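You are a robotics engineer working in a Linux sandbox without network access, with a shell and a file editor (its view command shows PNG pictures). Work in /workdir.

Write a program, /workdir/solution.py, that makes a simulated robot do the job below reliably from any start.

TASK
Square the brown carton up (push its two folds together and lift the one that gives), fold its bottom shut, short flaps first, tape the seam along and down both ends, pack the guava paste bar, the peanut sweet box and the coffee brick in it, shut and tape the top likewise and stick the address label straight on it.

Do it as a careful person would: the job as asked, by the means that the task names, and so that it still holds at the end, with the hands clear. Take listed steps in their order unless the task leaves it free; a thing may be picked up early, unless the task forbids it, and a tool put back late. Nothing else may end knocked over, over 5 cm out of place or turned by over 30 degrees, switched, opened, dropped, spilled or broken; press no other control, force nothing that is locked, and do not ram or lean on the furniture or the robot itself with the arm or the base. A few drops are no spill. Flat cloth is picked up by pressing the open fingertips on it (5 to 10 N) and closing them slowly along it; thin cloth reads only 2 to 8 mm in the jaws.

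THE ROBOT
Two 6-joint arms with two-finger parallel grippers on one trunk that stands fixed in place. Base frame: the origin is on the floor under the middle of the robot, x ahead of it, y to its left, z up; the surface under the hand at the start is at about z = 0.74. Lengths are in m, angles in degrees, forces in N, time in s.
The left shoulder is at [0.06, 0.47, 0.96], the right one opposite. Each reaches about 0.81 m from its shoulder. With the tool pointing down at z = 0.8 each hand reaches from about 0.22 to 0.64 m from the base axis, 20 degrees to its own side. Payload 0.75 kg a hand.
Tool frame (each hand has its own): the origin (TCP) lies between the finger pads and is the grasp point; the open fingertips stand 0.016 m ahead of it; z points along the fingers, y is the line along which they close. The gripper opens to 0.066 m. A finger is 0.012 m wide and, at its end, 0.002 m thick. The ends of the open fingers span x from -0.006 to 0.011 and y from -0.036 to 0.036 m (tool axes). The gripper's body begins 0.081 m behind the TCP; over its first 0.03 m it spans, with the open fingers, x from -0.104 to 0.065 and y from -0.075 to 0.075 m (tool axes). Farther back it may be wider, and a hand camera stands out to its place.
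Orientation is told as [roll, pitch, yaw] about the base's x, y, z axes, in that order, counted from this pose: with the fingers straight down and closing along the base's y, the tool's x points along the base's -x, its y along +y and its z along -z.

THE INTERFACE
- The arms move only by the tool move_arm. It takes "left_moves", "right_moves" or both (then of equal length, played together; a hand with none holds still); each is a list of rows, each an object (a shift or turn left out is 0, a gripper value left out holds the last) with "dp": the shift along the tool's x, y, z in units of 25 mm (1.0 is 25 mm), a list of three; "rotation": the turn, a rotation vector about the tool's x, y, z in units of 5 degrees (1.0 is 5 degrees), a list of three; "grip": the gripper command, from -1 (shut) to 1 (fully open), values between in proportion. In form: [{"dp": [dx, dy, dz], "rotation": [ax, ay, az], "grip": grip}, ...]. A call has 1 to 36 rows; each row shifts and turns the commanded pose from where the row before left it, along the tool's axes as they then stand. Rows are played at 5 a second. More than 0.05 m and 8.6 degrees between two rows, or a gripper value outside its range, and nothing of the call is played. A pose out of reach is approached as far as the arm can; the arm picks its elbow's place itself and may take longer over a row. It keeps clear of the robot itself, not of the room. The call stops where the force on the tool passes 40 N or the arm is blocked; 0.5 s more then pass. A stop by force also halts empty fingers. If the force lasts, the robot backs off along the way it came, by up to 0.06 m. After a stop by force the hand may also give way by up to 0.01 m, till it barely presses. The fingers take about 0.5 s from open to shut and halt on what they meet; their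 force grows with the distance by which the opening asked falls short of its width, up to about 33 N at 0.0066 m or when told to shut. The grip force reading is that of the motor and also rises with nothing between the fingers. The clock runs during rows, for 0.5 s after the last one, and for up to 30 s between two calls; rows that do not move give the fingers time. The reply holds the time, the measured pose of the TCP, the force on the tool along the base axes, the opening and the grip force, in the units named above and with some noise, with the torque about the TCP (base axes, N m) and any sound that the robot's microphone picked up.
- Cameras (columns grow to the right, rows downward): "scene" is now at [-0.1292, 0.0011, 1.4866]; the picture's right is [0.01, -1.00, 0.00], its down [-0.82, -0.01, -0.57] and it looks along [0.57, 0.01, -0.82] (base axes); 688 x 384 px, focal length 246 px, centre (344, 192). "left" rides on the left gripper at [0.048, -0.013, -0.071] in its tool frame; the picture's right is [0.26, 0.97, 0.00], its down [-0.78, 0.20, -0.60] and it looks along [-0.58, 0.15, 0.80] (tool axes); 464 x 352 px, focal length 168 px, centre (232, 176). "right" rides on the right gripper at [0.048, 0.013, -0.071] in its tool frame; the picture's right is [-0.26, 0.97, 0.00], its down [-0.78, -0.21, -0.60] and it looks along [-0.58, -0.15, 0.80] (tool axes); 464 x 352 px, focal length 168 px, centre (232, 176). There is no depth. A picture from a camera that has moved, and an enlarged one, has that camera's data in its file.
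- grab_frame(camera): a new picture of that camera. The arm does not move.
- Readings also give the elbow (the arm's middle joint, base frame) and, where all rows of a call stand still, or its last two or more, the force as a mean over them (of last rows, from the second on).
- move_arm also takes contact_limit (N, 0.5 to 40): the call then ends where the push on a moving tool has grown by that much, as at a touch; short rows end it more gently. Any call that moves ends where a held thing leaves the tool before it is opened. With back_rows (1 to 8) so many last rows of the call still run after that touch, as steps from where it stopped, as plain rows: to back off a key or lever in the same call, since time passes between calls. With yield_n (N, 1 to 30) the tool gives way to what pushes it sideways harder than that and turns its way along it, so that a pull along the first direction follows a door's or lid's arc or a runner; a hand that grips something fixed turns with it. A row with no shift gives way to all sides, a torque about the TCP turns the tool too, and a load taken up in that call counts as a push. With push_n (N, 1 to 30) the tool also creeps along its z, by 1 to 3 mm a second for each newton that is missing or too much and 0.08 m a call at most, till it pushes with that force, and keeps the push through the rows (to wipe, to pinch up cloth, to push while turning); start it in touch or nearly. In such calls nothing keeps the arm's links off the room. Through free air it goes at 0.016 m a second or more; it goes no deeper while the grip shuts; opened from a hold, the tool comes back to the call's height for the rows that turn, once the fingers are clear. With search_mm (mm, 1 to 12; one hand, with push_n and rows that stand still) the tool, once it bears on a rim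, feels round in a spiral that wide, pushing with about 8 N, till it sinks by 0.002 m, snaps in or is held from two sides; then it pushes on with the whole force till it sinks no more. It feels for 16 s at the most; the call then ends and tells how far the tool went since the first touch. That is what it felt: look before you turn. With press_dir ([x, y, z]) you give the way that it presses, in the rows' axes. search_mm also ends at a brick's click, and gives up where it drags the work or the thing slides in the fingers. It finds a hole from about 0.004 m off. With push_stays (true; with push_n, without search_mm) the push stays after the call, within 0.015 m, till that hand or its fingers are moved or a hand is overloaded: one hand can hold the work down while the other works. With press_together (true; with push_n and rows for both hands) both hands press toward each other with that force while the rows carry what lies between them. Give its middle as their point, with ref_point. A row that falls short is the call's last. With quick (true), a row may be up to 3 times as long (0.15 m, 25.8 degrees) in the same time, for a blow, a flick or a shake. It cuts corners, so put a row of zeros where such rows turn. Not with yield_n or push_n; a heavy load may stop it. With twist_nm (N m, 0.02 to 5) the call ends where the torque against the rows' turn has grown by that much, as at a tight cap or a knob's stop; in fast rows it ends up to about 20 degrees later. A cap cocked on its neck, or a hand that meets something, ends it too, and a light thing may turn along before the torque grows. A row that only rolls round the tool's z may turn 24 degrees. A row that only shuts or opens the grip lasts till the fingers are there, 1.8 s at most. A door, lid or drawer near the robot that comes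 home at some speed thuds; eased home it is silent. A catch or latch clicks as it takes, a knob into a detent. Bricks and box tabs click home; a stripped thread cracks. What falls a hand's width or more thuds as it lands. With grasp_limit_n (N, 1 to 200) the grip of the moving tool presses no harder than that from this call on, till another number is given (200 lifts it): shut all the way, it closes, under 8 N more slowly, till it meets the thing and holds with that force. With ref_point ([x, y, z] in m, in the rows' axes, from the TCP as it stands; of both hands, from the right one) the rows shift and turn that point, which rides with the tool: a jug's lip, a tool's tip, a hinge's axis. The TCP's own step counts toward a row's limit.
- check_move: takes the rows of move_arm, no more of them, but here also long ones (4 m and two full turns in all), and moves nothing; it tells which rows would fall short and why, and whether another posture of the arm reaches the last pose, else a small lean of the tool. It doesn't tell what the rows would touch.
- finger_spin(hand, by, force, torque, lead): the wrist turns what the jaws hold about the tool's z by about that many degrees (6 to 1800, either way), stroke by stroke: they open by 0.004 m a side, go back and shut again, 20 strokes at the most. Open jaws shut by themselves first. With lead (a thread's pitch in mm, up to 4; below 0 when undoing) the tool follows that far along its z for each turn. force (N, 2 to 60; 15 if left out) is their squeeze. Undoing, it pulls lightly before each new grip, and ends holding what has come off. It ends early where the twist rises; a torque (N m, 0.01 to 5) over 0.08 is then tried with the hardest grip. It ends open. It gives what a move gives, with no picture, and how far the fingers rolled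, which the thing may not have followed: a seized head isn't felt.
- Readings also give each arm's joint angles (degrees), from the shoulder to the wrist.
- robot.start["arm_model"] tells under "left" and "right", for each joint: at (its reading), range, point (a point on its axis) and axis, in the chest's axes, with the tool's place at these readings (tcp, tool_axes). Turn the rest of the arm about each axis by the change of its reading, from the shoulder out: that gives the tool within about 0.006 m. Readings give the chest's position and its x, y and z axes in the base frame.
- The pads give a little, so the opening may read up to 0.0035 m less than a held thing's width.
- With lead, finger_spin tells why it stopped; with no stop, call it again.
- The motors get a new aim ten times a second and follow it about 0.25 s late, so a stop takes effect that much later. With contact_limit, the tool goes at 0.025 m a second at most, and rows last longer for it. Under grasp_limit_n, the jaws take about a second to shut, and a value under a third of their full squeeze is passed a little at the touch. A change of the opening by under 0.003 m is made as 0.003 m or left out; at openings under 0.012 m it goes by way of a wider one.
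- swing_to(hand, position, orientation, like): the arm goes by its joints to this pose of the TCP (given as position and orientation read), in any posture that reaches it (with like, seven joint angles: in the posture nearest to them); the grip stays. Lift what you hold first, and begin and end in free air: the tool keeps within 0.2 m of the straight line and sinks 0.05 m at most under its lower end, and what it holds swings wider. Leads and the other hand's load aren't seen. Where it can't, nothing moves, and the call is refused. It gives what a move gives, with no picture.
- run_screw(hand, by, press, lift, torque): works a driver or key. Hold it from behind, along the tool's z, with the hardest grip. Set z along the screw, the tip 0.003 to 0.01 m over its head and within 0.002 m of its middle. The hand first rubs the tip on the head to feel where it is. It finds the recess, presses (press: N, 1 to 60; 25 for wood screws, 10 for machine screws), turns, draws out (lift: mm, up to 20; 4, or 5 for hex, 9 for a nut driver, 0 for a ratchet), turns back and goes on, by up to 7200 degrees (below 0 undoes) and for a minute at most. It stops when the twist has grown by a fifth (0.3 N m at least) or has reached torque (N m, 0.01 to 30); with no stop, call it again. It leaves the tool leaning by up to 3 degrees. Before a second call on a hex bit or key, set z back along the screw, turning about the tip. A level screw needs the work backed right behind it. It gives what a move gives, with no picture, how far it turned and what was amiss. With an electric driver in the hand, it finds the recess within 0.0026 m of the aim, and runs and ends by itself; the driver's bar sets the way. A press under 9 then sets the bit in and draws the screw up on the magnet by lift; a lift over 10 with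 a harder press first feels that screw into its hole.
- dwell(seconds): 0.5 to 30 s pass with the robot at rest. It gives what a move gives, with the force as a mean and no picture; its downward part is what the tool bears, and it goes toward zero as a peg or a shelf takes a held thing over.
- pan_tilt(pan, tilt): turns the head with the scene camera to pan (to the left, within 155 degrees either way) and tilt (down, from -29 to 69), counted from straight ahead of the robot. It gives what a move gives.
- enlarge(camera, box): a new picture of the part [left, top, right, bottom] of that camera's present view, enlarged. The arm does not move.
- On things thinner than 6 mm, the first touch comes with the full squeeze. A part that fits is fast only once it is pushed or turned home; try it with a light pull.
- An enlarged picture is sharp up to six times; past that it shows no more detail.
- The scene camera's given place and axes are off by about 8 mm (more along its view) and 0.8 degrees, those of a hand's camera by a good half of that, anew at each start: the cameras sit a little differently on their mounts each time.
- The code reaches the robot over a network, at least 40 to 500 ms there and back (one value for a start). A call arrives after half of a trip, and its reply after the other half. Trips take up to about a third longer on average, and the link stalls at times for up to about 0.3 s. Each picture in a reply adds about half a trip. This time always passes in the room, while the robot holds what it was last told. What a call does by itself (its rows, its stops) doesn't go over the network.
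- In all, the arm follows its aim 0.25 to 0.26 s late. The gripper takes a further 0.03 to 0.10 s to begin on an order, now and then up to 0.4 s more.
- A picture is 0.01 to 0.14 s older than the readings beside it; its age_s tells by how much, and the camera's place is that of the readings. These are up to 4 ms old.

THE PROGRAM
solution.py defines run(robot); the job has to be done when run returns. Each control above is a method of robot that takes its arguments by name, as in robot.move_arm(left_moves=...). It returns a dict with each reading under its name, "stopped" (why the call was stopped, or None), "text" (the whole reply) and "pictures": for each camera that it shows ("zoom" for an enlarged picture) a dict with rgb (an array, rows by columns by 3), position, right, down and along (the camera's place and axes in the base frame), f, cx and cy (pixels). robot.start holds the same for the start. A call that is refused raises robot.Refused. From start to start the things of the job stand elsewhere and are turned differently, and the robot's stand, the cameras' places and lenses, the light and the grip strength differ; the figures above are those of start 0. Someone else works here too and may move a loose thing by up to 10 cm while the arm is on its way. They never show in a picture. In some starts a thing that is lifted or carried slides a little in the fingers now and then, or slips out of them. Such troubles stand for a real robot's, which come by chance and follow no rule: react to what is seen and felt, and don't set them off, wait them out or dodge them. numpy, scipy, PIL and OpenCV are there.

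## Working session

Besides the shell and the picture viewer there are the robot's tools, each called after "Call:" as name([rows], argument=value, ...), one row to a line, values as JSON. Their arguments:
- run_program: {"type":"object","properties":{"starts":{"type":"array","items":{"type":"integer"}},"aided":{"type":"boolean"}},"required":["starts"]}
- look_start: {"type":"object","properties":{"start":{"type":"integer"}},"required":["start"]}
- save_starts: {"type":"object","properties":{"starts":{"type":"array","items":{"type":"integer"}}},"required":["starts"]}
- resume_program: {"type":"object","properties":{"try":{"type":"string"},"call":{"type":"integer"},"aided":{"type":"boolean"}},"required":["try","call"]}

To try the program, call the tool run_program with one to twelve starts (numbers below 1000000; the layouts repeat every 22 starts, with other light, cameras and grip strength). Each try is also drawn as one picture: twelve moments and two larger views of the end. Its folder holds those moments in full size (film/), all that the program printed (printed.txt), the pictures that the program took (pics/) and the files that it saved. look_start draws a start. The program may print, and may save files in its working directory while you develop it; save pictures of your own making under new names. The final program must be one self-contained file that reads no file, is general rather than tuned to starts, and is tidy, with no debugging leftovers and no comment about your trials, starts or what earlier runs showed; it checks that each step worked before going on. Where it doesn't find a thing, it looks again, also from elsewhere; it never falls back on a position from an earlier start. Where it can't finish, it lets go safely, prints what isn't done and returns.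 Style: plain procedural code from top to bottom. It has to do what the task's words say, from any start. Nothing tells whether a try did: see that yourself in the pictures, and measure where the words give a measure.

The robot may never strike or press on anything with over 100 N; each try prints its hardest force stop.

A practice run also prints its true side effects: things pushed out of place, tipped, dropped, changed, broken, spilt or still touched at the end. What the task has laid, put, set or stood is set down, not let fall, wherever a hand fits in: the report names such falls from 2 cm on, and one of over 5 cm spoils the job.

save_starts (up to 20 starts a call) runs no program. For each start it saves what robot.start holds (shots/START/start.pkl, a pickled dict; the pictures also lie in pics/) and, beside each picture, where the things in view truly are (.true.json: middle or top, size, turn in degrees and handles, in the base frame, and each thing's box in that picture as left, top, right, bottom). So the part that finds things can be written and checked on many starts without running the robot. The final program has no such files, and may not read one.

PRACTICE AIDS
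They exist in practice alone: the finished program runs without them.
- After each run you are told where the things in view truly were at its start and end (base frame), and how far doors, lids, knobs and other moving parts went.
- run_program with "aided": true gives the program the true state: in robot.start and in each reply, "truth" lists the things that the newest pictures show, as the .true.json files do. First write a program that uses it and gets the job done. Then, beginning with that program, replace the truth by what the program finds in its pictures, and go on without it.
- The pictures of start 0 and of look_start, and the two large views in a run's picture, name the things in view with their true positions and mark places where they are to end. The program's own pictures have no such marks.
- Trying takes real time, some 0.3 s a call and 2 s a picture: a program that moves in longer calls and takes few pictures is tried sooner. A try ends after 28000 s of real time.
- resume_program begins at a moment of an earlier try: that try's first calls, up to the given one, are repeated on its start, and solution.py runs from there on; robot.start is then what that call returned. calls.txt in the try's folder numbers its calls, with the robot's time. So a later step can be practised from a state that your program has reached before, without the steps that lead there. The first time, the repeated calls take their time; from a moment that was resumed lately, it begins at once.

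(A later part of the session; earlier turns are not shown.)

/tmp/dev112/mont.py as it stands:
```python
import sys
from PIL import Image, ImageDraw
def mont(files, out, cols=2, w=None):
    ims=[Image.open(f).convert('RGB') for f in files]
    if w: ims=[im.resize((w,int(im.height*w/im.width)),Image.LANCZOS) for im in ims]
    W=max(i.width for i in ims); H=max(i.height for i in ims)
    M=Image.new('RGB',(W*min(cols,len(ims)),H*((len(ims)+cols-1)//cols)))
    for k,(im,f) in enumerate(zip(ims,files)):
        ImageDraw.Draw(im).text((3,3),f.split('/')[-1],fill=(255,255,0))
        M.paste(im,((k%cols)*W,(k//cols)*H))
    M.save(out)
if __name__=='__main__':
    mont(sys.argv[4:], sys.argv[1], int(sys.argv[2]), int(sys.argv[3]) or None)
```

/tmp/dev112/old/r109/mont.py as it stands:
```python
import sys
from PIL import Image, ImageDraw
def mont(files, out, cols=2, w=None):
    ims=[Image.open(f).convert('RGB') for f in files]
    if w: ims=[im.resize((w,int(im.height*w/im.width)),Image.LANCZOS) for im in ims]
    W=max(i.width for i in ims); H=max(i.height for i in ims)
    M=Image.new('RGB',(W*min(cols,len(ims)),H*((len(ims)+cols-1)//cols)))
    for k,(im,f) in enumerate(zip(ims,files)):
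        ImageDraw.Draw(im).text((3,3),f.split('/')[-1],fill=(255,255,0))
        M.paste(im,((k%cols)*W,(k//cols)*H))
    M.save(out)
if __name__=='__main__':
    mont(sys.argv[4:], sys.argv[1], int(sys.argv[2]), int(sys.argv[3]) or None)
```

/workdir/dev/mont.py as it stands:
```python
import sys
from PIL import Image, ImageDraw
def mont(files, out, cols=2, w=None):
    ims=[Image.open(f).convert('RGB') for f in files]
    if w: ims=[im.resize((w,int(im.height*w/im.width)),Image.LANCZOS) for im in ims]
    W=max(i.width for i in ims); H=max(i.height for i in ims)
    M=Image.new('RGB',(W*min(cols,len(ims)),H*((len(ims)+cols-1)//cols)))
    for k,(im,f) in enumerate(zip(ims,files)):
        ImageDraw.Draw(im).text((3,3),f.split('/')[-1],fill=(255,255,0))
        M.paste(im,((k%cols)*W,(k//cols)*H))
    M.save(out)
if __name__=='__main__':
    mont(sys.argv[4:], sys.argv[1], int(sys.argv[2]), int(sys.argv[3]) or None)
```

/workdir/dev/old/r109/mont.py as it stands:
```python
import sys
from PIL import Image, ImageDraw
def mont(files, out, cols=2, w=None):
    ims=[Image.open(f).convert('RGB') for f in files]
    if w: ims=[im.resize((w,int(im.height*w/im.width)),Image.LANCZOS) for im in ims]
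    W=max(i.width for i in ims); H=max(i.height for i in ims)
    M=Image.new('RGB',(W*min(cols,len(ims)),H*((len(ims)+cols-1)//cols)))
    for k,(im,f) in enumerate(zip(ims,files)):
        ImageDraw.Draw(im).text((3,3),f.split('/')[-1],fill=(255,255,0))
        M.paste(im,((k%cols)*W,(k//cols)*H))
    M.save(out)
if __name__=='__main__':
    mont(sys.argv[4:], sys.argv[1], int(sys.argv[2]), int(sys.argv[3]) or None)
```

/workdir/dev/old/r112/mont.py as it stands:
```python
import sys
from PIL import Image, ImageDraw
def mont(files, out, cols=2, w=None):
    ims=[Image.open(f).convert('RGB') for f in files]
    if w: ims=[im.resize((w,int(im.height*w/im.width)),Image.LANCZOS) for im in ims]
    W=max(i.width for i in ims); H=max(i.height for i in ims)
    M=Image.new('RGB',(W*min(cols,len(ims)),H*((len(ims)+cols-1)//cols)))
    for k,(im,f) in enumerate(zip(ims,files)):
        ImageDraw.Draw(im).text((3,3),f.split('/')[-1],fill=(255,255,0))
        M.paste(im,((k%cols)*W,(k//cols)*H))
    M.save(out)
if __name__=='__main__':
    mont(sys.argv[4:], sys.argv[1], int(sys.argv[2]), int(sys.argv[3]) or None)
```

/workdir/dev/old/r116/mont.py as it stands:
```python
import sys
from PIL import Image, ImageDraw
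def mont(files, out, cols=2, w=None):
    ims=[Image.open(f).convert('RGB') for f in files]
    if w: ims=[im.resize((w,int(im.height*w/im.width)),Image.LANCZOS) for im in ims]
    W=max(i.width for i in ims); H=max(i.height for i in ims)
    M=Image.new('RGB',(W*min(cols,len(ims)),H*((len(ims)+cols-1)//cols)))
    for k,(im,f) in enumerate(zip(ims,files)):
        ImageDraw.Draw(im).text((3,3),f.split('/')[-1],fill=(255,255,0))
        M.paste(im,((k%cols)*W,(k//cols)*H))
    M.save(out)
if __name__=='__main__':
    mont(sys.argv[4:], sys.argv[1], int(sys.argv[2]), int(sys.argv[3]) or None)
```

Call:
run_program(starts=[0,3,4,6,8,9,10,11])

```text
start 0: the program ran to its end; ended at 441 s after 443 calls; force stops 0; side effects: none; picture: runs/168_start0/film.png
truly, at the start (base frame, m): guava paste bar middle [0.307, 0.355, 0.759], turned 1.0 degrees; brown carton inside top [0.405, 0.11, 0.828], turned -90.0 degrees; peanut sweet box middle [0.461, 0.325, 0.759], turned -27.0 degrees; coffee brick middle [0.645, 0.319, 0.761], turned 19.0 degrees; address label middle [0.525, -0.43, 0.815], turned -90.0 degrees; brown carton back bottom flap middle [0.356, -0.06, 0.752], turned to 0.0 degrees (shut 90.0, open 0.0); brown carton front bottom flap middle [0.356, 0.11, 0.742], turned to 0.0 degrees (shut 90.0, open 0.0); brown carton left wall middle [0.45, 0.145, 0.749], turned to 2.0 degrees (shut 90.0, open 0.0); brown carton left bottom flap middle [0.36, 0.145, 0.749], turned to 0.0 degrees (shut 90.0, open 0.0); brown carton back wall middle [0.45, -0.06, 0.752], turned to 178.0 degrees (shut 90.0, open 0.0); brown carton left top flap middle [0.54, 0.145, 0.749], turned to 0.0 degrees (shut 90.0, open 0.0); brown carton front top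 flap middle [0.544, 0.11, 0.742], turned to 0.0 degrees (shut 90.0, open 0.0); brown carton back top flap middle [0.544, -0.06, 0.752], turned to 0.0 degrees (shut 90.0, open 0.0); red tape gun middle [0.449, -0.276, 0.769], turned 2.0 degrees
truly, at the end (base frame, m): brown carton middle [0.348, -0.104, 0.876], turned -30.0 degrees; guava paste bar middle [0.307, 0.355, 0.759], turned 1.0 degrees; peanut sweet box middle [0.461, 0.325, 0.759], turned -27.0 degrees; coffee brick middle [0.645, 0.319, 0.761], turned 19.0 degrees; address label middle [0.525, -0.43, 0.815], turned -90.0 degrees; label feeder middle [0.551, -0.43, 0.777], turned -90.0 degrees
truly, parts that move: brown carton back bottom flap turns from 90 (shut) to 0 (open) degrees: 0 at the start, 0 to 90.3 on the way, 52.3 at the end; brown carton front bottom flap turns from 90 (shut) to 0 (open) degrees: 0 at the start, -1.1 to 90.3 on the way, 52.3 at the end; brown carton left wall turns from 90 (shut) to 0 (open) degrees: 2 at the start, 2 to 135 on the way, 90.2 at the end; brown carton left bottom flap turns from 90 (shut) to 0 (open) degrees: 0 at the start, 0 to 144.1 on the way, 87.7 at the end; brown carton back wall turns from 90 (shut) to 0 (open) degrees: 178 at the start, 45 to 178 on the way, 89.8 at the end; brown carton left top flap turns from 90 (shut) to 0 (open) degrees: 0 at the start, 0 to 0 on the way, 0 at the end; brown carton front top flap turns from 90 (shut) to 0 (open) degrees: 0 at the start, 0 to 3.9 on the way, 1.4 at the end; brown carton back top flap turns from 90 (shut) to 0 (open) degrees: 0 at the start, -2.8 to 1.3 on the way, 0.3 at the end
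ALL DONE 276s
drop at 0.78 call 192
dropped, call 196
TROUBLE #196 299s dropped | tape:1445 dropping:1851
TROUBLE #247 329s the tape gun is nowhere to be seen | tape:1438 fetch_gun:1282 find_gun:729 find:719
TROUBLE #296 357s the tape gun is nowhere to be seen | tape:1438 fetch_gun:1282 find_gun:729 find:719
TROUBLE #345 385s the tape gun is nowhere to be seen | tape:1438 fetch_gun:1282 find_gun:729 find:719
TROUBLE #394 413s the tape gun is nowhere to be seen | tape:1438 fetch_gun:1282 find_gun:729 find:719
ABORT step 5 Trouble('the tape gun is nowhere to be seen') tape:1438 fetch_gun:1282 find_gun:729 find:719

start 3: the program ran to its end; ended at 524 s after 436 calls; force stops 0; side effects: none; picture: runs/168_start3/film.png
truly, at the start (base frame, m): brown carton middle [0.436, 0.11, 0.742], turned -96.0 degrees; guava paste bar middle [0.385, 0.406, 0.759], turned 57.0 degrees; brown carton inside top [0.391, 0.114, 0.828], turned -96.0 degrees; peanut sweet box middle [0.532, 0.4, 0.759], turned -79.0 degrees; coffee brick middle [0.676, 0.302, 0.761], turned 1.0 degrees; address label middle [0.487, -0.466, 0.815], turned -85.0 degrees; brown carton back bottom flap middle [0.325, -0.05, 0.752], turned to 0.0 degrees (shut 90.0, open 0.0); brown carton back wall middle [0.418, -0.059, 0.752], turned to 178.0 degrees (shut 90.0, open 0.0); brown carton front bottom flap middle [0.342, 0.119, 0.742], turned to 0.0 degrees (shut 90.0, open 0.0); brown carton back top flap middle [0.512, -0.069, 0.752], turned to 0.0 degrees (shut 90.0, open 0.0); brown carton left bottom flap middle [0.35, 0.154, 0.749], turned to 0.0 degrees (shut 90.0, open 0.0); brown carton left wall middle [0.439, 0.145, 0.749], turned to 2.0 degrees (shut 90.0, open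 0.0); brown carton front top flap middle [0.529, 0.1, 0.742], turned to 0.0 degrees (shut 90.0, open 0.0); brown carton left top flap middle [0.529, 0.135, 0.749], turned to 0.0 degrees (shut 90.0, open 0.0); red tape gun middle [0.556, -0.304, 0.769], turned 4.0 degrees
truly, at the end (base frame, m): brown carton middle [0.347, -0.108, 0.876], turned -32.0 degrees; guava paste bar middle [0.385, 0.406, 0.759], turned 57.0 degrees; peanut sweet box middle [0.532, 0.4, 0.759], turned -79.0 degrees; coffee brick middle [0.676, 0.302, 0.761], turned 1.0 degrees; address label middle [0.487, -0.466, 0.815], turned -85.0 degrees; label feeder middle [0.513, -0.464, 0.777], turned -85.0 degrees
truly, parts that move: brown carton back bottom flap turns from 90 (shut) to 0 (open) degrees: 0 at the start, 0 to 90.3 on the way, 52.4 at the end; brown carton back wall turns from 90 (shut) to 0 (open) degrees: 178 at the start, 45 to 178 on the way, 90 at the end; brown carton front bottom flap turns from 90 (shut) to 0 (open) degrees: 0 at the start, 0 to 90.3 on the way, 52.4 at the end; brown carton back top flap turns from 90 (shut) to 0 (open) degrees: 0 at the start, -1.2 to 0.6 on the way, 0.4 at the end; brown carton left bottom flap turns from 90 (shut) to 0 (open) degrees: 0 at the start, 0 to 143.9 on the way, 87.5 at the end; brown carton left wall turns from 90 (shut) to 0 (open) degrees: 2 at the start, 2 to 135 on the way, 90 at the end; brown carton front top flap turns from 90 (shut) to 0 (open) degrees: 0 at the start, 0 to 3.7 on the way, 1.7 at the end; brown carton left top flap turns from 90 (shut) to 0 (open) degrees: 0 at the start, 0 to 0 on the way, 0 at the end
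ALL DONE 287s
drop at 0.74 call 174
dropped, call 178
TROUBLE #178 313s dropped | tape:1445 dropping:1851
TROUBLE #230 357s the tape gun is nowhere to be seen | tape:1438 fetch_gun:1282 find_gun:729 find:719
TROUBLE #281 398s the tape gun is nowhere to be seen | tape:1438 fetch_gun:1282 find_gun:729 find:719
TROUBLE #332 440s the tape gun is nowhere to be seen | tape:1438 fetch_gun:1282 find_gun:729 find:719
TROUBLE #384 482s the tape gun is nowhere to be seen | tape:1438 fetch_gun:1282 find_gun:729 find:719
ABORT step 5 Trouble('the tape gun is nowhere to be seen') tape:1438 fetch_gun:1282 find_gun:729 find:719

start 4: the program ran to its end; ended at 508 s after 506 calls; force stops 0; side effects: none; picture: runs/168_start4/film.png
truly, at the start (base frame, m): guava paste bar middle [0.325, 0.411, 0.759], turned 55.0 degrees; brown carton inside top [0.389, 0.145, 0.828], turned -94.0 degrees; peanut sweet box middle [0.444, 0.364, 0.759], turned -106.0 degrees; coffee brick middle [0.563, 0.363, 0.761], turned 105.0 degrees; address label middle [0.525, -0.43, 0.815], turned -90.0 degrees; brown carton back bottom flap middle [0.329, -0.021, 0.752], turned to 0.0 degrees (shut 90.0, open 0.0); brown carton back wall middle [0.422, -0.027, 0.752], turned to 178.0 degrees (shut 90.0, open 0.0); brown carton front bottom flap middle [0.34, 0.148, 0.742], turned to 0.0 degrees (shut 90.0, open 0.0); brown carton left bottom flap middle [0.346, 0.183, 0.749], turned to 0.0 degrees (shut 90.0, open 0.0); brown carton left wall middle [0.435, 0.177, 0.749], turned to 2.0 degrees (shut 90.0, open 0.0); brown carton back top flap middle [0.516, -0.033, 0.752], turned to 0.0 degrees (shut 90.0, open 0.0); brown carton left top flap middle [0.525, 0.172, 0.749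], turned to 0.0 degrees (shut 90.0, open 0.0); red tape gun middle [0.449, -0.276, 0.769], turned 2.0 degrees; brown carton front top flap middle [0.527, 0.136, 0.742], turned to 0.0 degrees (shut 90.0, open 0.0)
truly, at the end (base frame, m): brown carton middle [0.494, 0.135, 0.876], turned 150.0 degrees; guava paste bar middle [0.325, 0.411, 0.759], turned 55.0 degrees; peanut sweet box middle [0.444, 0.364, 0.759], turned -106.0 degrees; coffee brick middle [0.566, 0.37, 0.761], turned 107.0 degrees; address label middle [0.525, -0.43, 0.815], turned -90.0 degrees; label feeder middle [0.551, -0.43, 0.777], turned -90.0 degrees
truly, parts that move: brown carton back bottom flap turns from 90 (shut) to 0 (open) degrees: 0 at the start, 0 to 90.3 on the way, 51.7 at the end; brown carton back wall turns from 90 (shut) to 0 (open) degrees: 178 at the start, 45 to 178 on the way, 92.3 at the end; brown carton front bottom flap turns from 90 (shut) to 0 (open) degrees: 0 at the start, -0.2 to 90.3 on the way, 51.6 at the end; brown carton left bottom flap turns from 90 (shut) to 0 (open) degrees: 0 at the start, 0 to 143.6 on the way, 88.9 at the end; brown carton left wall turns from 90 (shut) to 0 (open) degrees: 2 at the start, 2 to 135 on the way, 87.7 at the end; brown carton back top flap turns from 90 (shut) to 0 (open) degrees: 0 at the start, -1.4 to 1.6 on the way, -0.7 at the end; brown carton left top flap turns from 90 (shut) to 0 (open) degrees: 0 at the start, 0 to 1.3 on the way, 1.3 at the end; brown carton front top flap turns from 90 (shut) to 0 (open) degrees: 0 at the start, 0 to 3.2 on the way, 1 at the end
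ALL DONE 294s
drop at 0.55 call 210
dropped, call 214
TROUBLE #214 315s dropped | tape:1445 dropping:1851
fetch [0.4799 0.0174 1.6055] 90
TROUBLE #318 405s the tape gun is nowhere to be seen | tape:1438 fetch_gun:1287 find_gun:729 find:719
TROUBLE #366 431s the tape gun is nowhere to be seen | tape:1438 fetch_gun:1282 find_gun:729 find:719
TROUBLE #414 457s the tape gun is nowhere to be seen | tape:1438 fetch_gun:1282 find_gun:729 find:719
TROUBLE #458 482s the tape gun is nowhere to be seen | tape:1438 fetch_gun:1282 find_gun:729 find:719
ABORT step 5 Trouble('the tape gun is nowhere to be seen') tape:1438 fetch_gun:1282 find_gun:729 find:719

start 6: the program ran to its end; ended at 482 s after 333 calls; force stops 0; side effects: none; picture: runs/168_start6/film.png
truly, at the start (base frame, m): brown carton middle [0.461, 0.108, 0.742], turned -82.0 degrees; guava paste bar middle [0.322, 0.361, 0.759], turned 90.0 degrees; brown carton inside top [0.417, 0.102, 0.828], turned -82.0 degrees; peanut sweet box middle [0.41, 0.406, 0.759], turned 96.0 degrees; coffee brick middle [0.54, 0.374, 0.761], turned 62.0 degrees; address label middle [0.533, -0.461, 0.815], turned -83.0 degrees; brown carton back bottom flap middle [0.392, -0.073, 0.752], turned to 0.0 degrees (shut 90.0, open 0.0); brown carton left bottom flap middle [0.367, 0.13, 0.749], turned to 0.0 degrees (shut 90.0, open 0.0); brown carton left wall middle [0.456, 0.143, 0.749], turned to 2.0 degrees (shut 90.0, open 0.0); brown carton front bottom flap middle [0.368, 0.095, 0.742], turned to 0.0 degrees (shut 90.0, open 0.0); brown carton back wall middle [0.485, -0.06, 0.752], turned to 178.0 degrees (shut 90.0, open 0.0); brown carton left top flap middle [0.545, 0.156, 0.749], turned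 to 0.0 degrees (shut 90.0, open 0.0); brown carton front top flap middle [0.554, 0.122, 0.742], turned to 0.0 degrees (shut 90.0, open 0.0); brown carton back top flap middle [0.578, -0.047, 0.752], turned to 0.0 degrees (shut 90.0, open 0.0); red tape gun middle [0.485, -0.266, 0.769], turned -11.0 degrees
truly, at the end (base frame, m): brown carton middle [0.36, -0.097, 0.876], turned -29.0 degrees; guava paste bar middle [0.322, 0.361, 0.759], turned 90.0 degrees; brown carton inside top [0.401, -0.021, 0.921], turned -29.0 degrees; peanut sweet box middle [0.41, 0.406, 0.759], turned 96.0 degrees; coffee brick middle [0.54, 0.374, 0.761], turned 62.0 degrees; address label middle [0.533, -0.461, 0.815], turned -83.0 degrees; label feeder middle [0.559, -0.458, 0.777], turned -83.0 degrees; red tape gun middle [0.489, -0.27, 0.769], turned -13.0 degrees
truly, parts that move: brown carton back bottom flap turns from 90 (shut) to 0 (open) degrees: 0 at the start, 0 to 90.4 on the way, 90.3 at the end; brown carton left bottom flap turns from 90 (shut) to 0 (open) degrees: 0 at the start, 0 to 143.6 on the way, 90.8 at the end; brown carton left wall turns from 90 (shut) to 0 (open) degrees: 2 at the start, 2 to 135 on the way, 89.9 at the end; brown carton front bottom flap turns from 90 (shut) to 0 (open) degrees: 0 at the start, -0.4 to 90.3 on the way, 90.2 at the end; brown carton back wall turns from 90 (shut) to 0 (open) degrees: 178 at the start, 45 to 178 on the way, 90.1 at the end; brown carton left top flap turns from 90 (shut) to 0 (open) degrees: 0 at the start, 0 to 2.6 on the way, 1.4 at the end; brown carton front top flap turns from 90 (shut) to 0 (open) degrees: 0 at the start, 0 to 6.6 on the way, 1.1 at the end; brown carton back top flap turns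 from 90 (shut) to 0 (open) degrees: 0 at the start, -2.2 to 2.2 on the way, 0.6 at the end
ALL DONE 286s
drop at 0.32 call 211
dropped, call 215
TROUBLE #215 304s dropped | tape:1445 dropping:1851
fetch [  0.3752  -0.2471 -27.8117] 0
hold (0.125, 0, 0) [ 0.2567 -0.2038  0.769 ] [ 54.  21. 125.   0.  34.  81.]
ALL DONE 482s

start 8: the program ran to its end; ended at 434 s after 437 calls; force stops 0; side effects: none; picture: runs/168_start8/film.png
truly, at the start (base frame, m): guava paste bar middle [0.333, 0.36, 0.759], turned 71.0 degrees; brown carton inside top [0.431, 0.159, 0.828], turned -94.0 degrees; peanut sweet box middle [0.588, 0.356, 0.759], turned 13.0 degrees; coffee brick middle [0.45, 0.427, 0.761], turned -115.0 degrees; address label middle [0.508, -0.48, 0.815], turned -55.0 degrees; brown carton back bottom flap middle [0.369, -0.007, 0.752], turned to 0.0 degrees (shut 90.0, open 0.0); brown carton back wall middle [0.462, -0.014, 0.752], turned to 178.0 degrees (shut 90.0, open 0.0); brown carton left bottom flap middle [0.388, 0.197, 0.749], turned to 0.0 degrees (shut 90.0, open 0.0); brown carton back top flap middle [0.556, -0.021, 0.752], turned to 0.0 degrees (shut 90.0, open 0.0); brown carton left wall middle [0.478, 0.19, 0.749], turned to 2.0 degrees (shut 90.0, open 0.0); brown carton front bottom flap middle [0.382, 0.162, 0.742], turned to 0.0 degrees (shut 90.0, open 0.0); red tape gun middle [0.503, -0.261, 0.769], turned 1.0 degrees; brown carton left top flap middle [0.567, 0.184, 0.749], turned to 0.0 degrees (shut 90.0, open 0.0)
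truly, at the end (base frame, m): brown carton middle [0.4, -0.012, 0.876], turned -29.0 degrees; guava paste bar middle [0.333, 0.36, 0.759], turned 71.0 degrees; brown carton inside top [0.442, 0.064, 0.921], turned -29.0 degrees; peanut sweet box middle [0.588, 0.356, 0.759], turned 13.0 degrees; coffee brick middle [0.45, 0.427, 0.761], turned -115.0 degrees; address label middle [0.508, -0.481, 0.815], turned -55.0 degrees; label feeder middle [0.529, -0.466, 0.777], turned -55.0 degrees
truly, parts that move: brown carton back bottom flap turns from 90 (shut) to 0 (open) degrees: 0 at the start, 0 to 90.3 on the way, 51.8 at the end; brown carton back wall turns from 90 (shut) to 0 (open) degrees: 178 at the start, 45 to 178 on the way, 91.2 at the end; brown carton left bottom flap turns from 90 (shut) to 0 (open) degrees: 0 at the start, 0 to 143.6 on the way, 88.3 at the end; brown carton back top flap turns from 90 (shut) to 0 (open) degrees: 0 at the start, -2.4 to 1.2 on the way, 0.8 at the end; brown carton left wall turns from 90 (shut) to 0 (open) degrees: 2 at the start, 2 to 135 on the way, 88.8 at the end; brown carton front bottom flap turns from 90 (shut) to 0 (open) degrees: 0 at the start, 0 to 90.3 on the way, 51.9 at the end; brown carton left top flap turns from 90 (shut) to 0 (open) degrees: 0 at the start, 0 to 0.1 on the way, 0.1 at the end; brown carton front top flap turns from 90 (shut) to 0 (open) degrees: 0 at the start, -0.1 to 3.2 on the way, -0.1 at the end
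ALL DONE 251s
drop at 0.42 call 175
dropped, call 179
TROUBLE #179 271s dropped | tape:1445 dropping:1851
fetch [  0.5723  -0.031  -53.8992] 180
TROUBLE #258 332s the tape gun is nowhere to be seen | tape:1438 fetch_gun:1287 find_gun:729 find:719
TROUBLE #304 359s the tape gun is nowhere to be seen | tape:1438 fetch_gun:1282 find_gun:729 find:719
TROUBLE #350 384s the tape gun is nowhere to be seen | tape:1438 fetch_gun:1282 find_gun:729 find:719
TROUBLE #396 410s the tape gun is nowhere to be seen | tape:1438 fetch_gun:1282 find_gun:729 find:719
ABORT step 5 Trouble('the tape gun is nowhere to be seen') tape:1438 fetch_gun:1282 find_gun:729 find:719

start 9: the program ran to its end; ended at 367 s after 273 calls; force stops 0; side effects: yd gun is still touched; picture: runs/168_start9/film.png
truly, at the start (base frame, m): guava paste bar middle [0.417, 0.5, 0.759], turned 121.0 degrees; brown carton inside top [0.443, 0.081, 0.828], turned -89.0 degrees; peanut sweet box middle [0.413, 0.354, 0.759], turned 125.0 degrees; coffee brick middle [0.624, 0.364, 0.761], turned 2.0 degrees; address label middle [0.45, -0.482, 0.815], turned -89.0 degrees; brown carton back bottom flap middle [0.397, -0.09, 0.752], turned to 0.0 degrees (shut 90.0, open 0.0); brown carton back wall middle [0.491, -0.088, 0.752], turned to 178.0 degrees (shut 90.0, open 0.0); brown carton front bottom flap middle [0.394, 0.08, 0.742], turned to 0.0 degrees (shut 90.0, open 0.0); brown carton left bottom flap middle [0.397, 0.115, 0.749], turned to 0.0 degrees (shut 90.0, open 0.0); brown carton back top flap middle [0.585, -0.086, 0.752], turned to 0.0 degrees (shut 90.0, open 0.0); brown carton left wall middle [0.487, 0.117, 0.749], turned to 2.0 degrees (shut 90.0, open 0.0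); red tape gun middle [0.507, -0.276, 0.769], turned 10.0 degrees; brown carton left top flap middle [0.577, 0.119, 0.749], turned to 0.0 degrees (shut 90.0, open 0.0)
truly, at the end (base frame, m): brown carton middle [0.352, -0.109, 0.876], turned -28.0 degrees; guava paste bar middle [0.417, 0.5, 0.759], turned 121.0 degrees; peanut sweet box middle [0.413, 0.354, 0.759], turned 125.0 degrees; coffee brick middle [0.624, 0.364, 0.761], turned 2.0 degrees; address label middle [0.45, -0.482, 0.815], turned -89.0 degrees; red tape gun middle [0.66, -0.345, 0.789], turned 155.0 degrees; label feeder middle [0.476, -0.482, 0.777], turned -89.0 degrees; brown carton right top flap middle [0.5, -0.089, 0.787], turned to -0.1 degrees (shut 90.0, open 0.0); brown carton right wall middle [0.5, -0.089, 0.876], turned to 90.3 degrees (shut 90.0, open 0.0); brown carton right bottom flap middle [0.462, -0.069, 0.925], turned to 87.8 degrees (shut 90.0, open 0.0); brown carton front top flap middle [0.353, -0.108, 0.783], turned to 1.6 degrees (shut 90.0, open 0.0)
truly, parts that move: brown carton back bottom flap turns from 90 (shut) to 0 (open) degrees: 0 at the start, -0.4 to 90.3 on the way, 52.3 at the end; brown carton back wall turns from 90 (shut) to 0 (open) degrees: 178 at the start, 45 to 178 on the way, 89.7 at the end; brown carton front bottom flap turns from 90 (shut) to 0 (open) degrees: 0 at the start, -1.2 to 90.3 on the way, 52.3 at the end; brown carton left bottom flap turns from 90 (shut) to 0 (open) degrees: 0 at the start, 0 to 142.1 on the way, 87.8 at the end; brown carton back top flap turns from 90 (shut) to 0 (open) degrees: 0 at the start, -1 to 1 on the way, 0 at the end; brown carton left wall turns from 90 (shut) to 0 (open) degrees: 2 at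 the start, 2 to 135 on the way, 90.3 at the end; brown carton left top flap turns from 90 (shut) to 0 (open) degrees: 0 at the start, 0 to 0 on the way, 0 at the end; brown carton front top flap turns from 90 (shut) to 0 (open) degrees: 0 at the start, 0 to 4.2 on the way, 1.6 at the end
ALL DONE 287s
drop at 0.85 call 210
dropped, call 214
TROUBLE #214 309s dropped | tape:1445 dropping:1851
fetch [  0.6832  -0.3692 157.6731] 270
hold (0.105, 0, 0) [ 0.7791 -0.4086  0.7654] [   5.   76.   16.    0.   88. -153.]
TROUBLE #223 317s something was moved while the hand was on its way | tape:1438 fetch_gun:1293 stays:760
fetch [  0.6672  -0.367  148.0269] 270
hold (0.105, 0, 0) [ 0.7552 -0.4219  0.7654] [   4.   76.   16.    0.   88. -144.]
TROUBLE #237 332s a move was cut short (right hand out of reach, approached as far as the arm can) | tape:1438 fetch_gun:1294
fetch [  0.6712  -0.3645 150.9755] 270
hold (0.105, 0, 0) [ 0.7619 -0.4148  0.7654] [   4.   76.   16.    0.   88. -146.]
TROUBLE #249 343s a move was cut short (right hand out of reach, approached as far as the arm can) | tape:1438 fetch_gun:1294
fetch [  0.6651  -0.3579 150.8431] 270
hold (0.105, 0, 0) [ 0.7556 -0.4084  0.7654] [   5.   76.   16.    0.   88. -146.]
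TROUBLE #261 354s a move was cut short (right hand out of reach, approached as far as the arm can) | tape:1438 fetch_gun:1294
fetch [  0.6658  -0.3558 153.2315] 270
hold (0.105, 0, 0) [ 0.7584 -0.4025  0.7654] [   6.   76.   16.    0.   88. -148.]
ABORT step 5 Trouble('a move was cut short (right hand out of reach, approached as far as the arm can)') tape:1438 fetch_gun:1294

start 10: the program ran to its end; ended at 778 s after 539 calls; force stops 0; side effects: none; picture: runs/168_start10/film.png
truly, at the start (base frame, m): brown carton middle [0.367, 0.118, 0.742], turned -64.0 degrees; guava paste bar middle [0.294, 0.388, 0.759], turned 45.0 degrees; brown carton inside top [0.327, 0.099, 0.828], turned -64.0 degrees; peanut sweet box middle [0.406, 0.364, 0.759], turned -98.0 degrees; coffee brick middle [0.606, 0.372, 0.761], turned 27.0 degrees; address label middle [0.601, -0.431, 0.815], turned -90.0 degrees; brown carton back bottom flap middle [0.359, -0.075, 0.752], turned to 0.0 degrees (shut 90.0, open 0.0); brown carton front bottom flap middle [0.283, 0.077, 0.742], turned to 0.0 degrees (shut 90.0, open 0.0); brown carton left bottom flap middle [0.271, 0.11, 0.749], turned to 0.0 degrees (shut 90.0, open 0.0); brown carton back wall middle [0.443, -0.034, 0.752], turned to 178.0 degrees (shut 90.0, open 0.0); brown carton left wall middle [0.351, 0.15, 0.749], turned to 2.0 degrees (shut 90.0, open 0.0); brown carton left top flap middle [0.432, 0.19, 0.749], turned to 0.0 degrees (shut 90.0, open 0.0); brown carton front top flap middle [0.451, 0.16, 0.742], turned to 0.0 degrees (shut 90.0, open 0.0); brown carton back top flap middle [0.527, 0.008, 0.752], turned to 0.0 degrees (shut 90.0, open 0.0); red tape gun middle [0.383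, -0.267, 0.769], turned -6.0 degrees
truly, at the end (base frame, m): brown carton middle [0.372, -0.107, 0.876], turned -27.0 degrees; guava paste bar middle [0.294, 0.388, 0.759], turned 45.0 degrees; brown carton inside top [0.41, -0.03, 0.921], turned -27.0 degrees; peanut sweet box middle [0.406, 0.364, 0.759], turned -98.0 degrees; coffee brick middle [0.606, 0.372, 0.761], turned 27.0 degrees; address label middle [0.601, -0.431, 0.815], turned -90.0 degrees; label feeder middle [0.627, -0.432, 0.777], turned -90.0 degrees; red tape gun middle [0.397, -0.272, 0.769], turned -9.0 degrees
truly, parts that move: brown carton back bottom flap turns from 90 (shut) to 0 (open) degrees: 0 at the start, 0 to 90.4 on the way, 90.3 at the end; brown carton front bottom flap turns from 90 (shut) to 0 (open) degrees: 0 at the start, -1.3 to 90.4 on the way, 90.2 at the end; brown carton left bottom flap turns from 90 (shut) to 0 (open) degrees: 0 at the start, 0 to 142.4 on the way, 90.8 at the end; brown carton back wall turns from 90 (shut) to 0 (open) degrees: 178 at the start, 45 to 178 on the way, 90.4 at the end; brown carton left wall turns from 90 (shut) to 0 (open) degrees: 2 at the start, 2 to 135 on the way, 89.6 at the end; brown carton left top flap turns from 90 (shut) to 0 (open) degrees: 0 at the start, 0 to 0 on the way, -0 at the end; brown carton front top flap turns from 90 (shut) to 0 (open) degrees: 0 at the start, -0.3 to 3.8 on the way, 1 at the end; brown carton back top flap turns from 90 (shut) to 0 (open) degrees: 0 at the start, -3.2 to 1.7 on the way, -1.6 at the end
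ALL DONE 305s
drop at 0.39 call 207
dropped, call 211
TROUBLE #211 352s dropped | tape:1445 dropping:1851
fetch [  0.4592  -0.188  -48.2402] 0
aside [  0.4616  -0.1899 -48.6752] 0
hold (0.125, 0, 0) [ 0.3662 -0.1073  0.769 ] [50. 40. 88.  0. 52. 99.]
TROUBLE #353 498s the tape gun does not lie right way up | tape:1438 fetch_gun:1319
fetch [ 0.4194 -0.2985 -4.2908] 270
hold (0.125, 0, 0) [ 0.2974 -0.2894  0.76  ] [ 37.  19. 132.   0.  28.  42.]
TROUBLE #376 516s something was moved while the hand was on its way | tape:1438 fetch_gun:1293 stays:760
fetch [ 0.4256 -0.3073  0.7501] 180
hold (0.125, 0, 0) [ 0.3004 -0.292   0.769 ] [  37.   18.  132.    0.   30. -144.]
ALL DONE 777s

start 11: the program ran to its end; ended at 438 s after 306 calls; force stops 1, the hardest at 40 N; side effects: none; picture: runs/168_start11/film.png
truly, at the start (base frame, m): guava paste bar middle [0.347, 0.32, 0.759], turned -57.0 degrees; brown carton inside top [0.394, 0.102, 0.828], turned -99.0 degrees; peanut sweet box middle [0.452, 0.329, 0.759], turned 97.0 degrees; coffee brick middle [0.564, 0.356, 0.761], turned -80.0 degrees; address label middle [0.635, -0.432, 0.815], turned -101.0 degrees; brown carton left bottom flap middle [0.355, 0.144, 0.749], turned to 0.0 degrees (shut 90.0, open 0.0); brown carton left wall middle [0.444, 0.129, 0.749], turned to 2.0 degrees (shut 90.0, open 0.0); brown carton front bottom flap middle [0.346, 0.11, 0.742], turned to 0.0 degrees (shut 90.0, open 0.0); brown carton back bottom flap middle [0.318, -0.058, 0.752], turned to 0.0 degrees (shut 90.0, open 0.0); brown carton left top flap middle [0.533, 0.114, 0.749], turned to 0.0 degrees (shut 90.0, open 0.0); brown carton front top flap middle [0.531, 0.079, 0.742], turned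 to 0.0 degrees (shut 90.0, open 0.0); brown carton back wall middle [0.411, -0.073, 0.752], turned to 178.0 degrees (shut 90.0, open 0.0); brown carton back top flap middle [0.503, -0.089, 0.752], turned to 0.0 degrees (shut 90.0, open 0.0); leaflet middle [0.723, 0.114, 0.873], turned -89.0 degrees; red tape gun middle [0.427, -0.281, 0.769], turned 2.0 degrees
truly, at the end (base frame, m): brown carton middle [0.406, -0.024, 0.876], turned -27.0 degrees; guava paste bar middle [0.347, 0.32, 0.759], turned -57.0 degrees; peanut sweet box middle [0.452, 0.329, 0.759], turned 97.0 degrees; coffee brick middle [0.564, 0.356, 0.761], turned -80.0 degrees; address label middle [0.635, -0.432, 0.815], turned -101.0 degrees; red tape gun middle [0.315, -0.178, 0.781], turned 2.0 degrees; brown carton front top flap middle [0.406, -0.025, 0.783], turned to -0.6 degrees (shut 90.0, open 0.0); brown carton left top flap middle [0.338, 0.107, 0.787], turned to 0.0 degrees (shut 90.0, open 0.0); brown carton left wall middle [0.338, 0.107, 0.876], turned to 88.3 degrees (shut 90.0, open 0.0); brown carton front bottom flap middle [0.421, 0.006, 0.954], turned to 51.9 degrees (shut 90.0, open 0.0); brown carton left bottom flap middle [0.376, 0.086, 0.924], turned to 88.7 degrees (shut 90.0, open 0.0); brown carton right bottom flap middle [0.518, 0.018, 0.924], turned to 88.7 degrees (shut 90.0, open 0.0); brown carton back bottom flap middle [0.473, 0.098, 0.954], turned to 51.9 degrees (shut 90.0, open 0.0); brown carton back top flap middle [0.488, 0.128, 0.783], turned to 0.6 degrees (shut 90.0, open 0.0); brown carton back wall middle [0.488, 0.129, 0.876], turned to 91.7 degrees (shut 90.0, open 0.0)
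truly, parts that move: brown carton left bottom flap turns from 90 (shut) to 0 (open) degrees: 0 at the start, 0 to 144 on the way, 88.7 at the end; brown carton left wall turns from 90 (shut) to 0 (open) degrees: 2 at the start, 2 to 135 on the way, 88.3 at the end; brown carton front bottom flap turns from 90 (shut) to 0 (open) degrees: 0 at the start, -0.2 to 90.3 on the way, 51.9 at the end; brown carton back bottom flap turns from 90 (shut) to 0 (open) degrees: 0 at the start, 0 to 90.3 on the way, 51.9 at the end; brown carton left top flap turns from 90 (shut) to 0 (open) degrees: 0 at the start, 0 to 0 on the way, 0 at the end; brown carton front top flap turns from 90 (shut) to 0 (open) degrees: 0 at the start, -0.6 to 2.2 on the way, -0.6 at the end; brown carton back wall turns from 90 (shut) to 0 (open) degrees: 178 at the start, 45 to 178 on the way, 91.7 at the end; brown carton back top flap turns from 90 (shut) to 0 (open) degrees: 0 at the start, -1.1 to 1.3 on the way, 0.6 at the end
ALL DONE 295s
drop at 0.65 call 193
dropped, call 197
TROUBLE #197 319s dropped | tape:1445 dropping:1851
fetch [  0.4049  -0.1836 -29.7064] 270
TROUBLE #210 334s a move was cut short (stopped in row 3 (right hand): the force on the tool passed its limit at 40 N (the readings are from after the stop)) | tape:1438 fetch_gun:1286 carry:1009
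fetch [  0.5357  -0.2248 162.8116] 270
hold (0.125, -20, 0) [ 0.6525 -0.2609  0.76  ] [  24.   62.   48.  -16.   56. -132.]
TROUBLE #226 351s something was moved while the hand was on its way | tape:1438 fetch_gun:1293 stays:760
fetch [  0.3761  -0.1657 -21.4711] 90
aside [ 0.3208 -0.1771 -1.8459] 270
hold (0.125, 0, 0) [ 0.1986 -0.1732  0.76  ] [ 65.  22. 126.   0.  32.  67.]
TROUBLE #280 412s a move was cut short (right hand out of reach, approached as far as the arm can) | tape:1438 fetch_gun:1294
fetch [ 0.3211 -0.177  -1.6514] 270
hold (0.125, 0, 0) [ 0.1988 -0.1735  0.76  ] [ 65.  22. 126.   0.  32.  67.]
TROUBLE #293 425s a move was cut short (right hand out of reach, approached as far as the arm can) | tape:1438 fetch_gun:1294
fetch [ 0.3197 -0.1771 -1.826 ] 270
hold (0.125, 0, 0) [ 0.1974 -0.1732  0.76  ] [ 65.  22. 126.   0.  32.  67.]
ABORT step 5 Trouble('a move was cut short (right hand out of reach, approached as far as the arm can)') tape:1438 fetch_gun:1294
```

```bash
cd /workdir/dev; python3 mont.py /tmp/m.png 4 480 $(for s in 0 3 4 6 8 9 10 11; do ls ../runs/168_start$s/*dropped.png; done) $(for s in 0 3 4 8; do ls ../runs/168_start$s/*trouble.png | tail -1; done); for s in 0 3 4 8; do grep -A14 "dropped, call" ../runs/168_start$s/log.txt | grep seen | cut -c1-150; echo; done
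```

```text
   seen brown5 scene [397 -30  60] moved [0 0 0] vis 0.93 col 0.98 spilt 0.06
   seen red3 scene [ 495 -132  -60   41] moved [187 -91 -40  41] vis 0.00 col 0.00 spilt 0.00
   seen red3 scene [513 -58 -54   1] moved [204 -16 -44 -89] vis 0.00 col 0.00 spilt 0.00
   seen red4 scene [ 552 -176  -22  235] moved [ 229 -149  -22  -35] vis 0.00 col 0.00 spilt 0.00
   seen red4 scene [ 688 -361   48  188] moved [ 2  3 -2  8] vis 0.73 col 0.23 spilt 0.09
   seen red3 scene [526 -72 -61   8] moved [218 -29 -51 -82] vis 0.00 col 0.00 spilt 0.00
   seen red3 scene [501 -52  -3 225] moved [178 -24  -3 -45] vis 0.00 col 0.00 spilt 0.00
   seen red3 scene [ 495 -132  -60   41] moved [187 -91 -40  41] vis 0.00 col 0.00 spilt 0.00
   seen red4 scene [ 685 -364   41  191] moved [ 1 -4  1 11] vis 0.72 col 0.22 spilt 0.09
   seen red3 right [ 542 -654   21  283] moved [ 30 -13  -9  13] vis 0.38 col 0.96 spilt 0.11
   seen red3 right [ 550 -671    0   14] moved [ 37 -29 -20  14] vis 0.42 col 0.94 spilt 0.11
   seen red3 right [ 550 -671    0   15] moved [0 0 0 2] vis 0.42 col 0.94 spilt 0.10

   seen brown5 scene [399 -33  59] moved [1 0 0] vis 0.94 col 0.99 spilt 0.04
   seen red3 scene [ 708 -422    2  -13] moved [ 31  25  -8 -13] vis 0.63 col 0.71 spilt 0.07
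   seen red3 scene [ 741 -428  152  227] moved [ 45  24  42 -43] vis 0.70 col 0.62 spilt 0.19
   seen red4 scene [ 726 -427  152   47] moved [ 29  11  22 -43] vis 0.69 col 0.63 spilt 0.13
   seen red4 scene [ 719 -392  -24  156] moved [ 38  16  -4 -24] vis 0.70 col 0.35 spilt 0.15
   seen red3 scene [ 709 -424   -1   -9] moved [ 29  22 -11  -9] vis 0.64 col 0.71 spilt 0.07
   seen red3 scene [ 739 -431  152  226] moved [ 40  19  42 -44] vis 0.69 col 0.63 spilt 0.17
   seen red3 scene [ 745 -409  162   46] moved [ 46  27  32 -44] vis 0.69 col 0.73 spilt 0.21
   seen red4 scene [ 721 -391  -25  158] moved [ 37  15  -5 -22] vis 0.70 col 0.35 spilt 0.14
   seen red4 right [ 274 -201   93   88] moved [ 2  0  3 -2] vis 0.65 col 0.83 spilt 0.47
   seen red4 right [ 276 -199   88   98] moved [ 3  2 -5 10] vis 0.53 col 0.94 spilt 0.49
   seen red3 right [ 272 -240   89  289] moved [ -1 -26  -1  19] vis 0.58 col 0.84 spilt 0.40

   seen brown5 scene [ 526  189 -123] moved [ 124  222 -183] vis 0.81 col 0.97 spilt 0.58
   seen brown5 scene [508 194  39  -1] moved [ 12 -14  10  -1] vis 0.83 col 0.95 spilt 0.54
   seen brown5 scene [522 180  53  44] moved [ 26 -28  23  -8] vis 0.79 col 0.97 spilt 0.65
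   seen brown5 scene [514 190  12  87] moved [ 18 -19  -3  -3] vis 0.84 col 0.97 spilt 0.53
   seen brown5 scene [507 195  38   4] moved [ 11 -14   8   4] vis 0.83 col 0.94 spilt 0.53
   seen brown5 scene [523 187  57   8] moved [ 27 -21  28 -44] vis 0.80 col 0.97 spilt 0.60
   seen brown5 scene [515 190  12  91] moved [ 19 -18  -3   1] vis 0.84 col 0.97 spilt 0.53
   seen brown5 left [492 127  44  25] moved [40  1 30 25] vis 0.80 col 0.96 spilt 0.27
   seen brown5 left [493 127  44  31] moved [ 0 -1  0  5] vis 0.80 col 0.96 spilt 0.29
   seen brown5 left [495 135  49  80] moved [42  9 34 28] vis 0.80 col 0.96 spilt 0.27
   seen brown5 left [495 136  49  80] moved [0 1 0 0] vis 0.80 col 0.96 spilt 0.28
   seen red4 scene [486  11   8 195] moved [-6 -5 -2 15] vis 0.53 col 0.75 spilt 0.04

   seen brown5 scene [329  84  61] moved [-66 113  -1] vis 0.85 col 1.00 spilt 0.00
   seen red3 scene [597 -99 166 274] moved [-1  9 -4  4] vis 0.80 col 0.49 spilt 0.03
   seen red3 scene [577 -82 177  85] moved [-10  24   7  -5] vis 0.81 col 0.56 spilt 0.08
   seen red3 scene [132  62  66   0] moved [-134   59   16    0] vis 0.00 col 0.00 spilt 0.14
   seen red4 scene [ 639 -101  172  149] moved [ 22  22   2 -31] vis 0.69 col 0.20 spilt 0.13
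   seen red3 scene [598 -98 167 276] moved [ 1 11 -3  6] vis 0.80 col 0.50 spilt 0.04
   seen red4 scene [590 -95 170  77] moved [  4  12   0 -13] vis 0.85 col 0.45 spilt 0.05
   seen red3 scene [156  19  71  25] moved [-109   12   21   25] vis 0.03 col 0.57 spilt 0.23
   seen red4 scene [ 637 -100  172  153] moved [ 21  23   2 -27] vis 0.70 col 0.19 spilt 0.13
   seen red4 right [572 -30 -53 191] moved [-5  0 -3 11] vis 0.50 col 0.93 spilt 0.02
   seen red4 right [572 -31 -54 199] moved [ 0 -1 -1  7] vis 0.47 col 0.94 spilt 0.02
```

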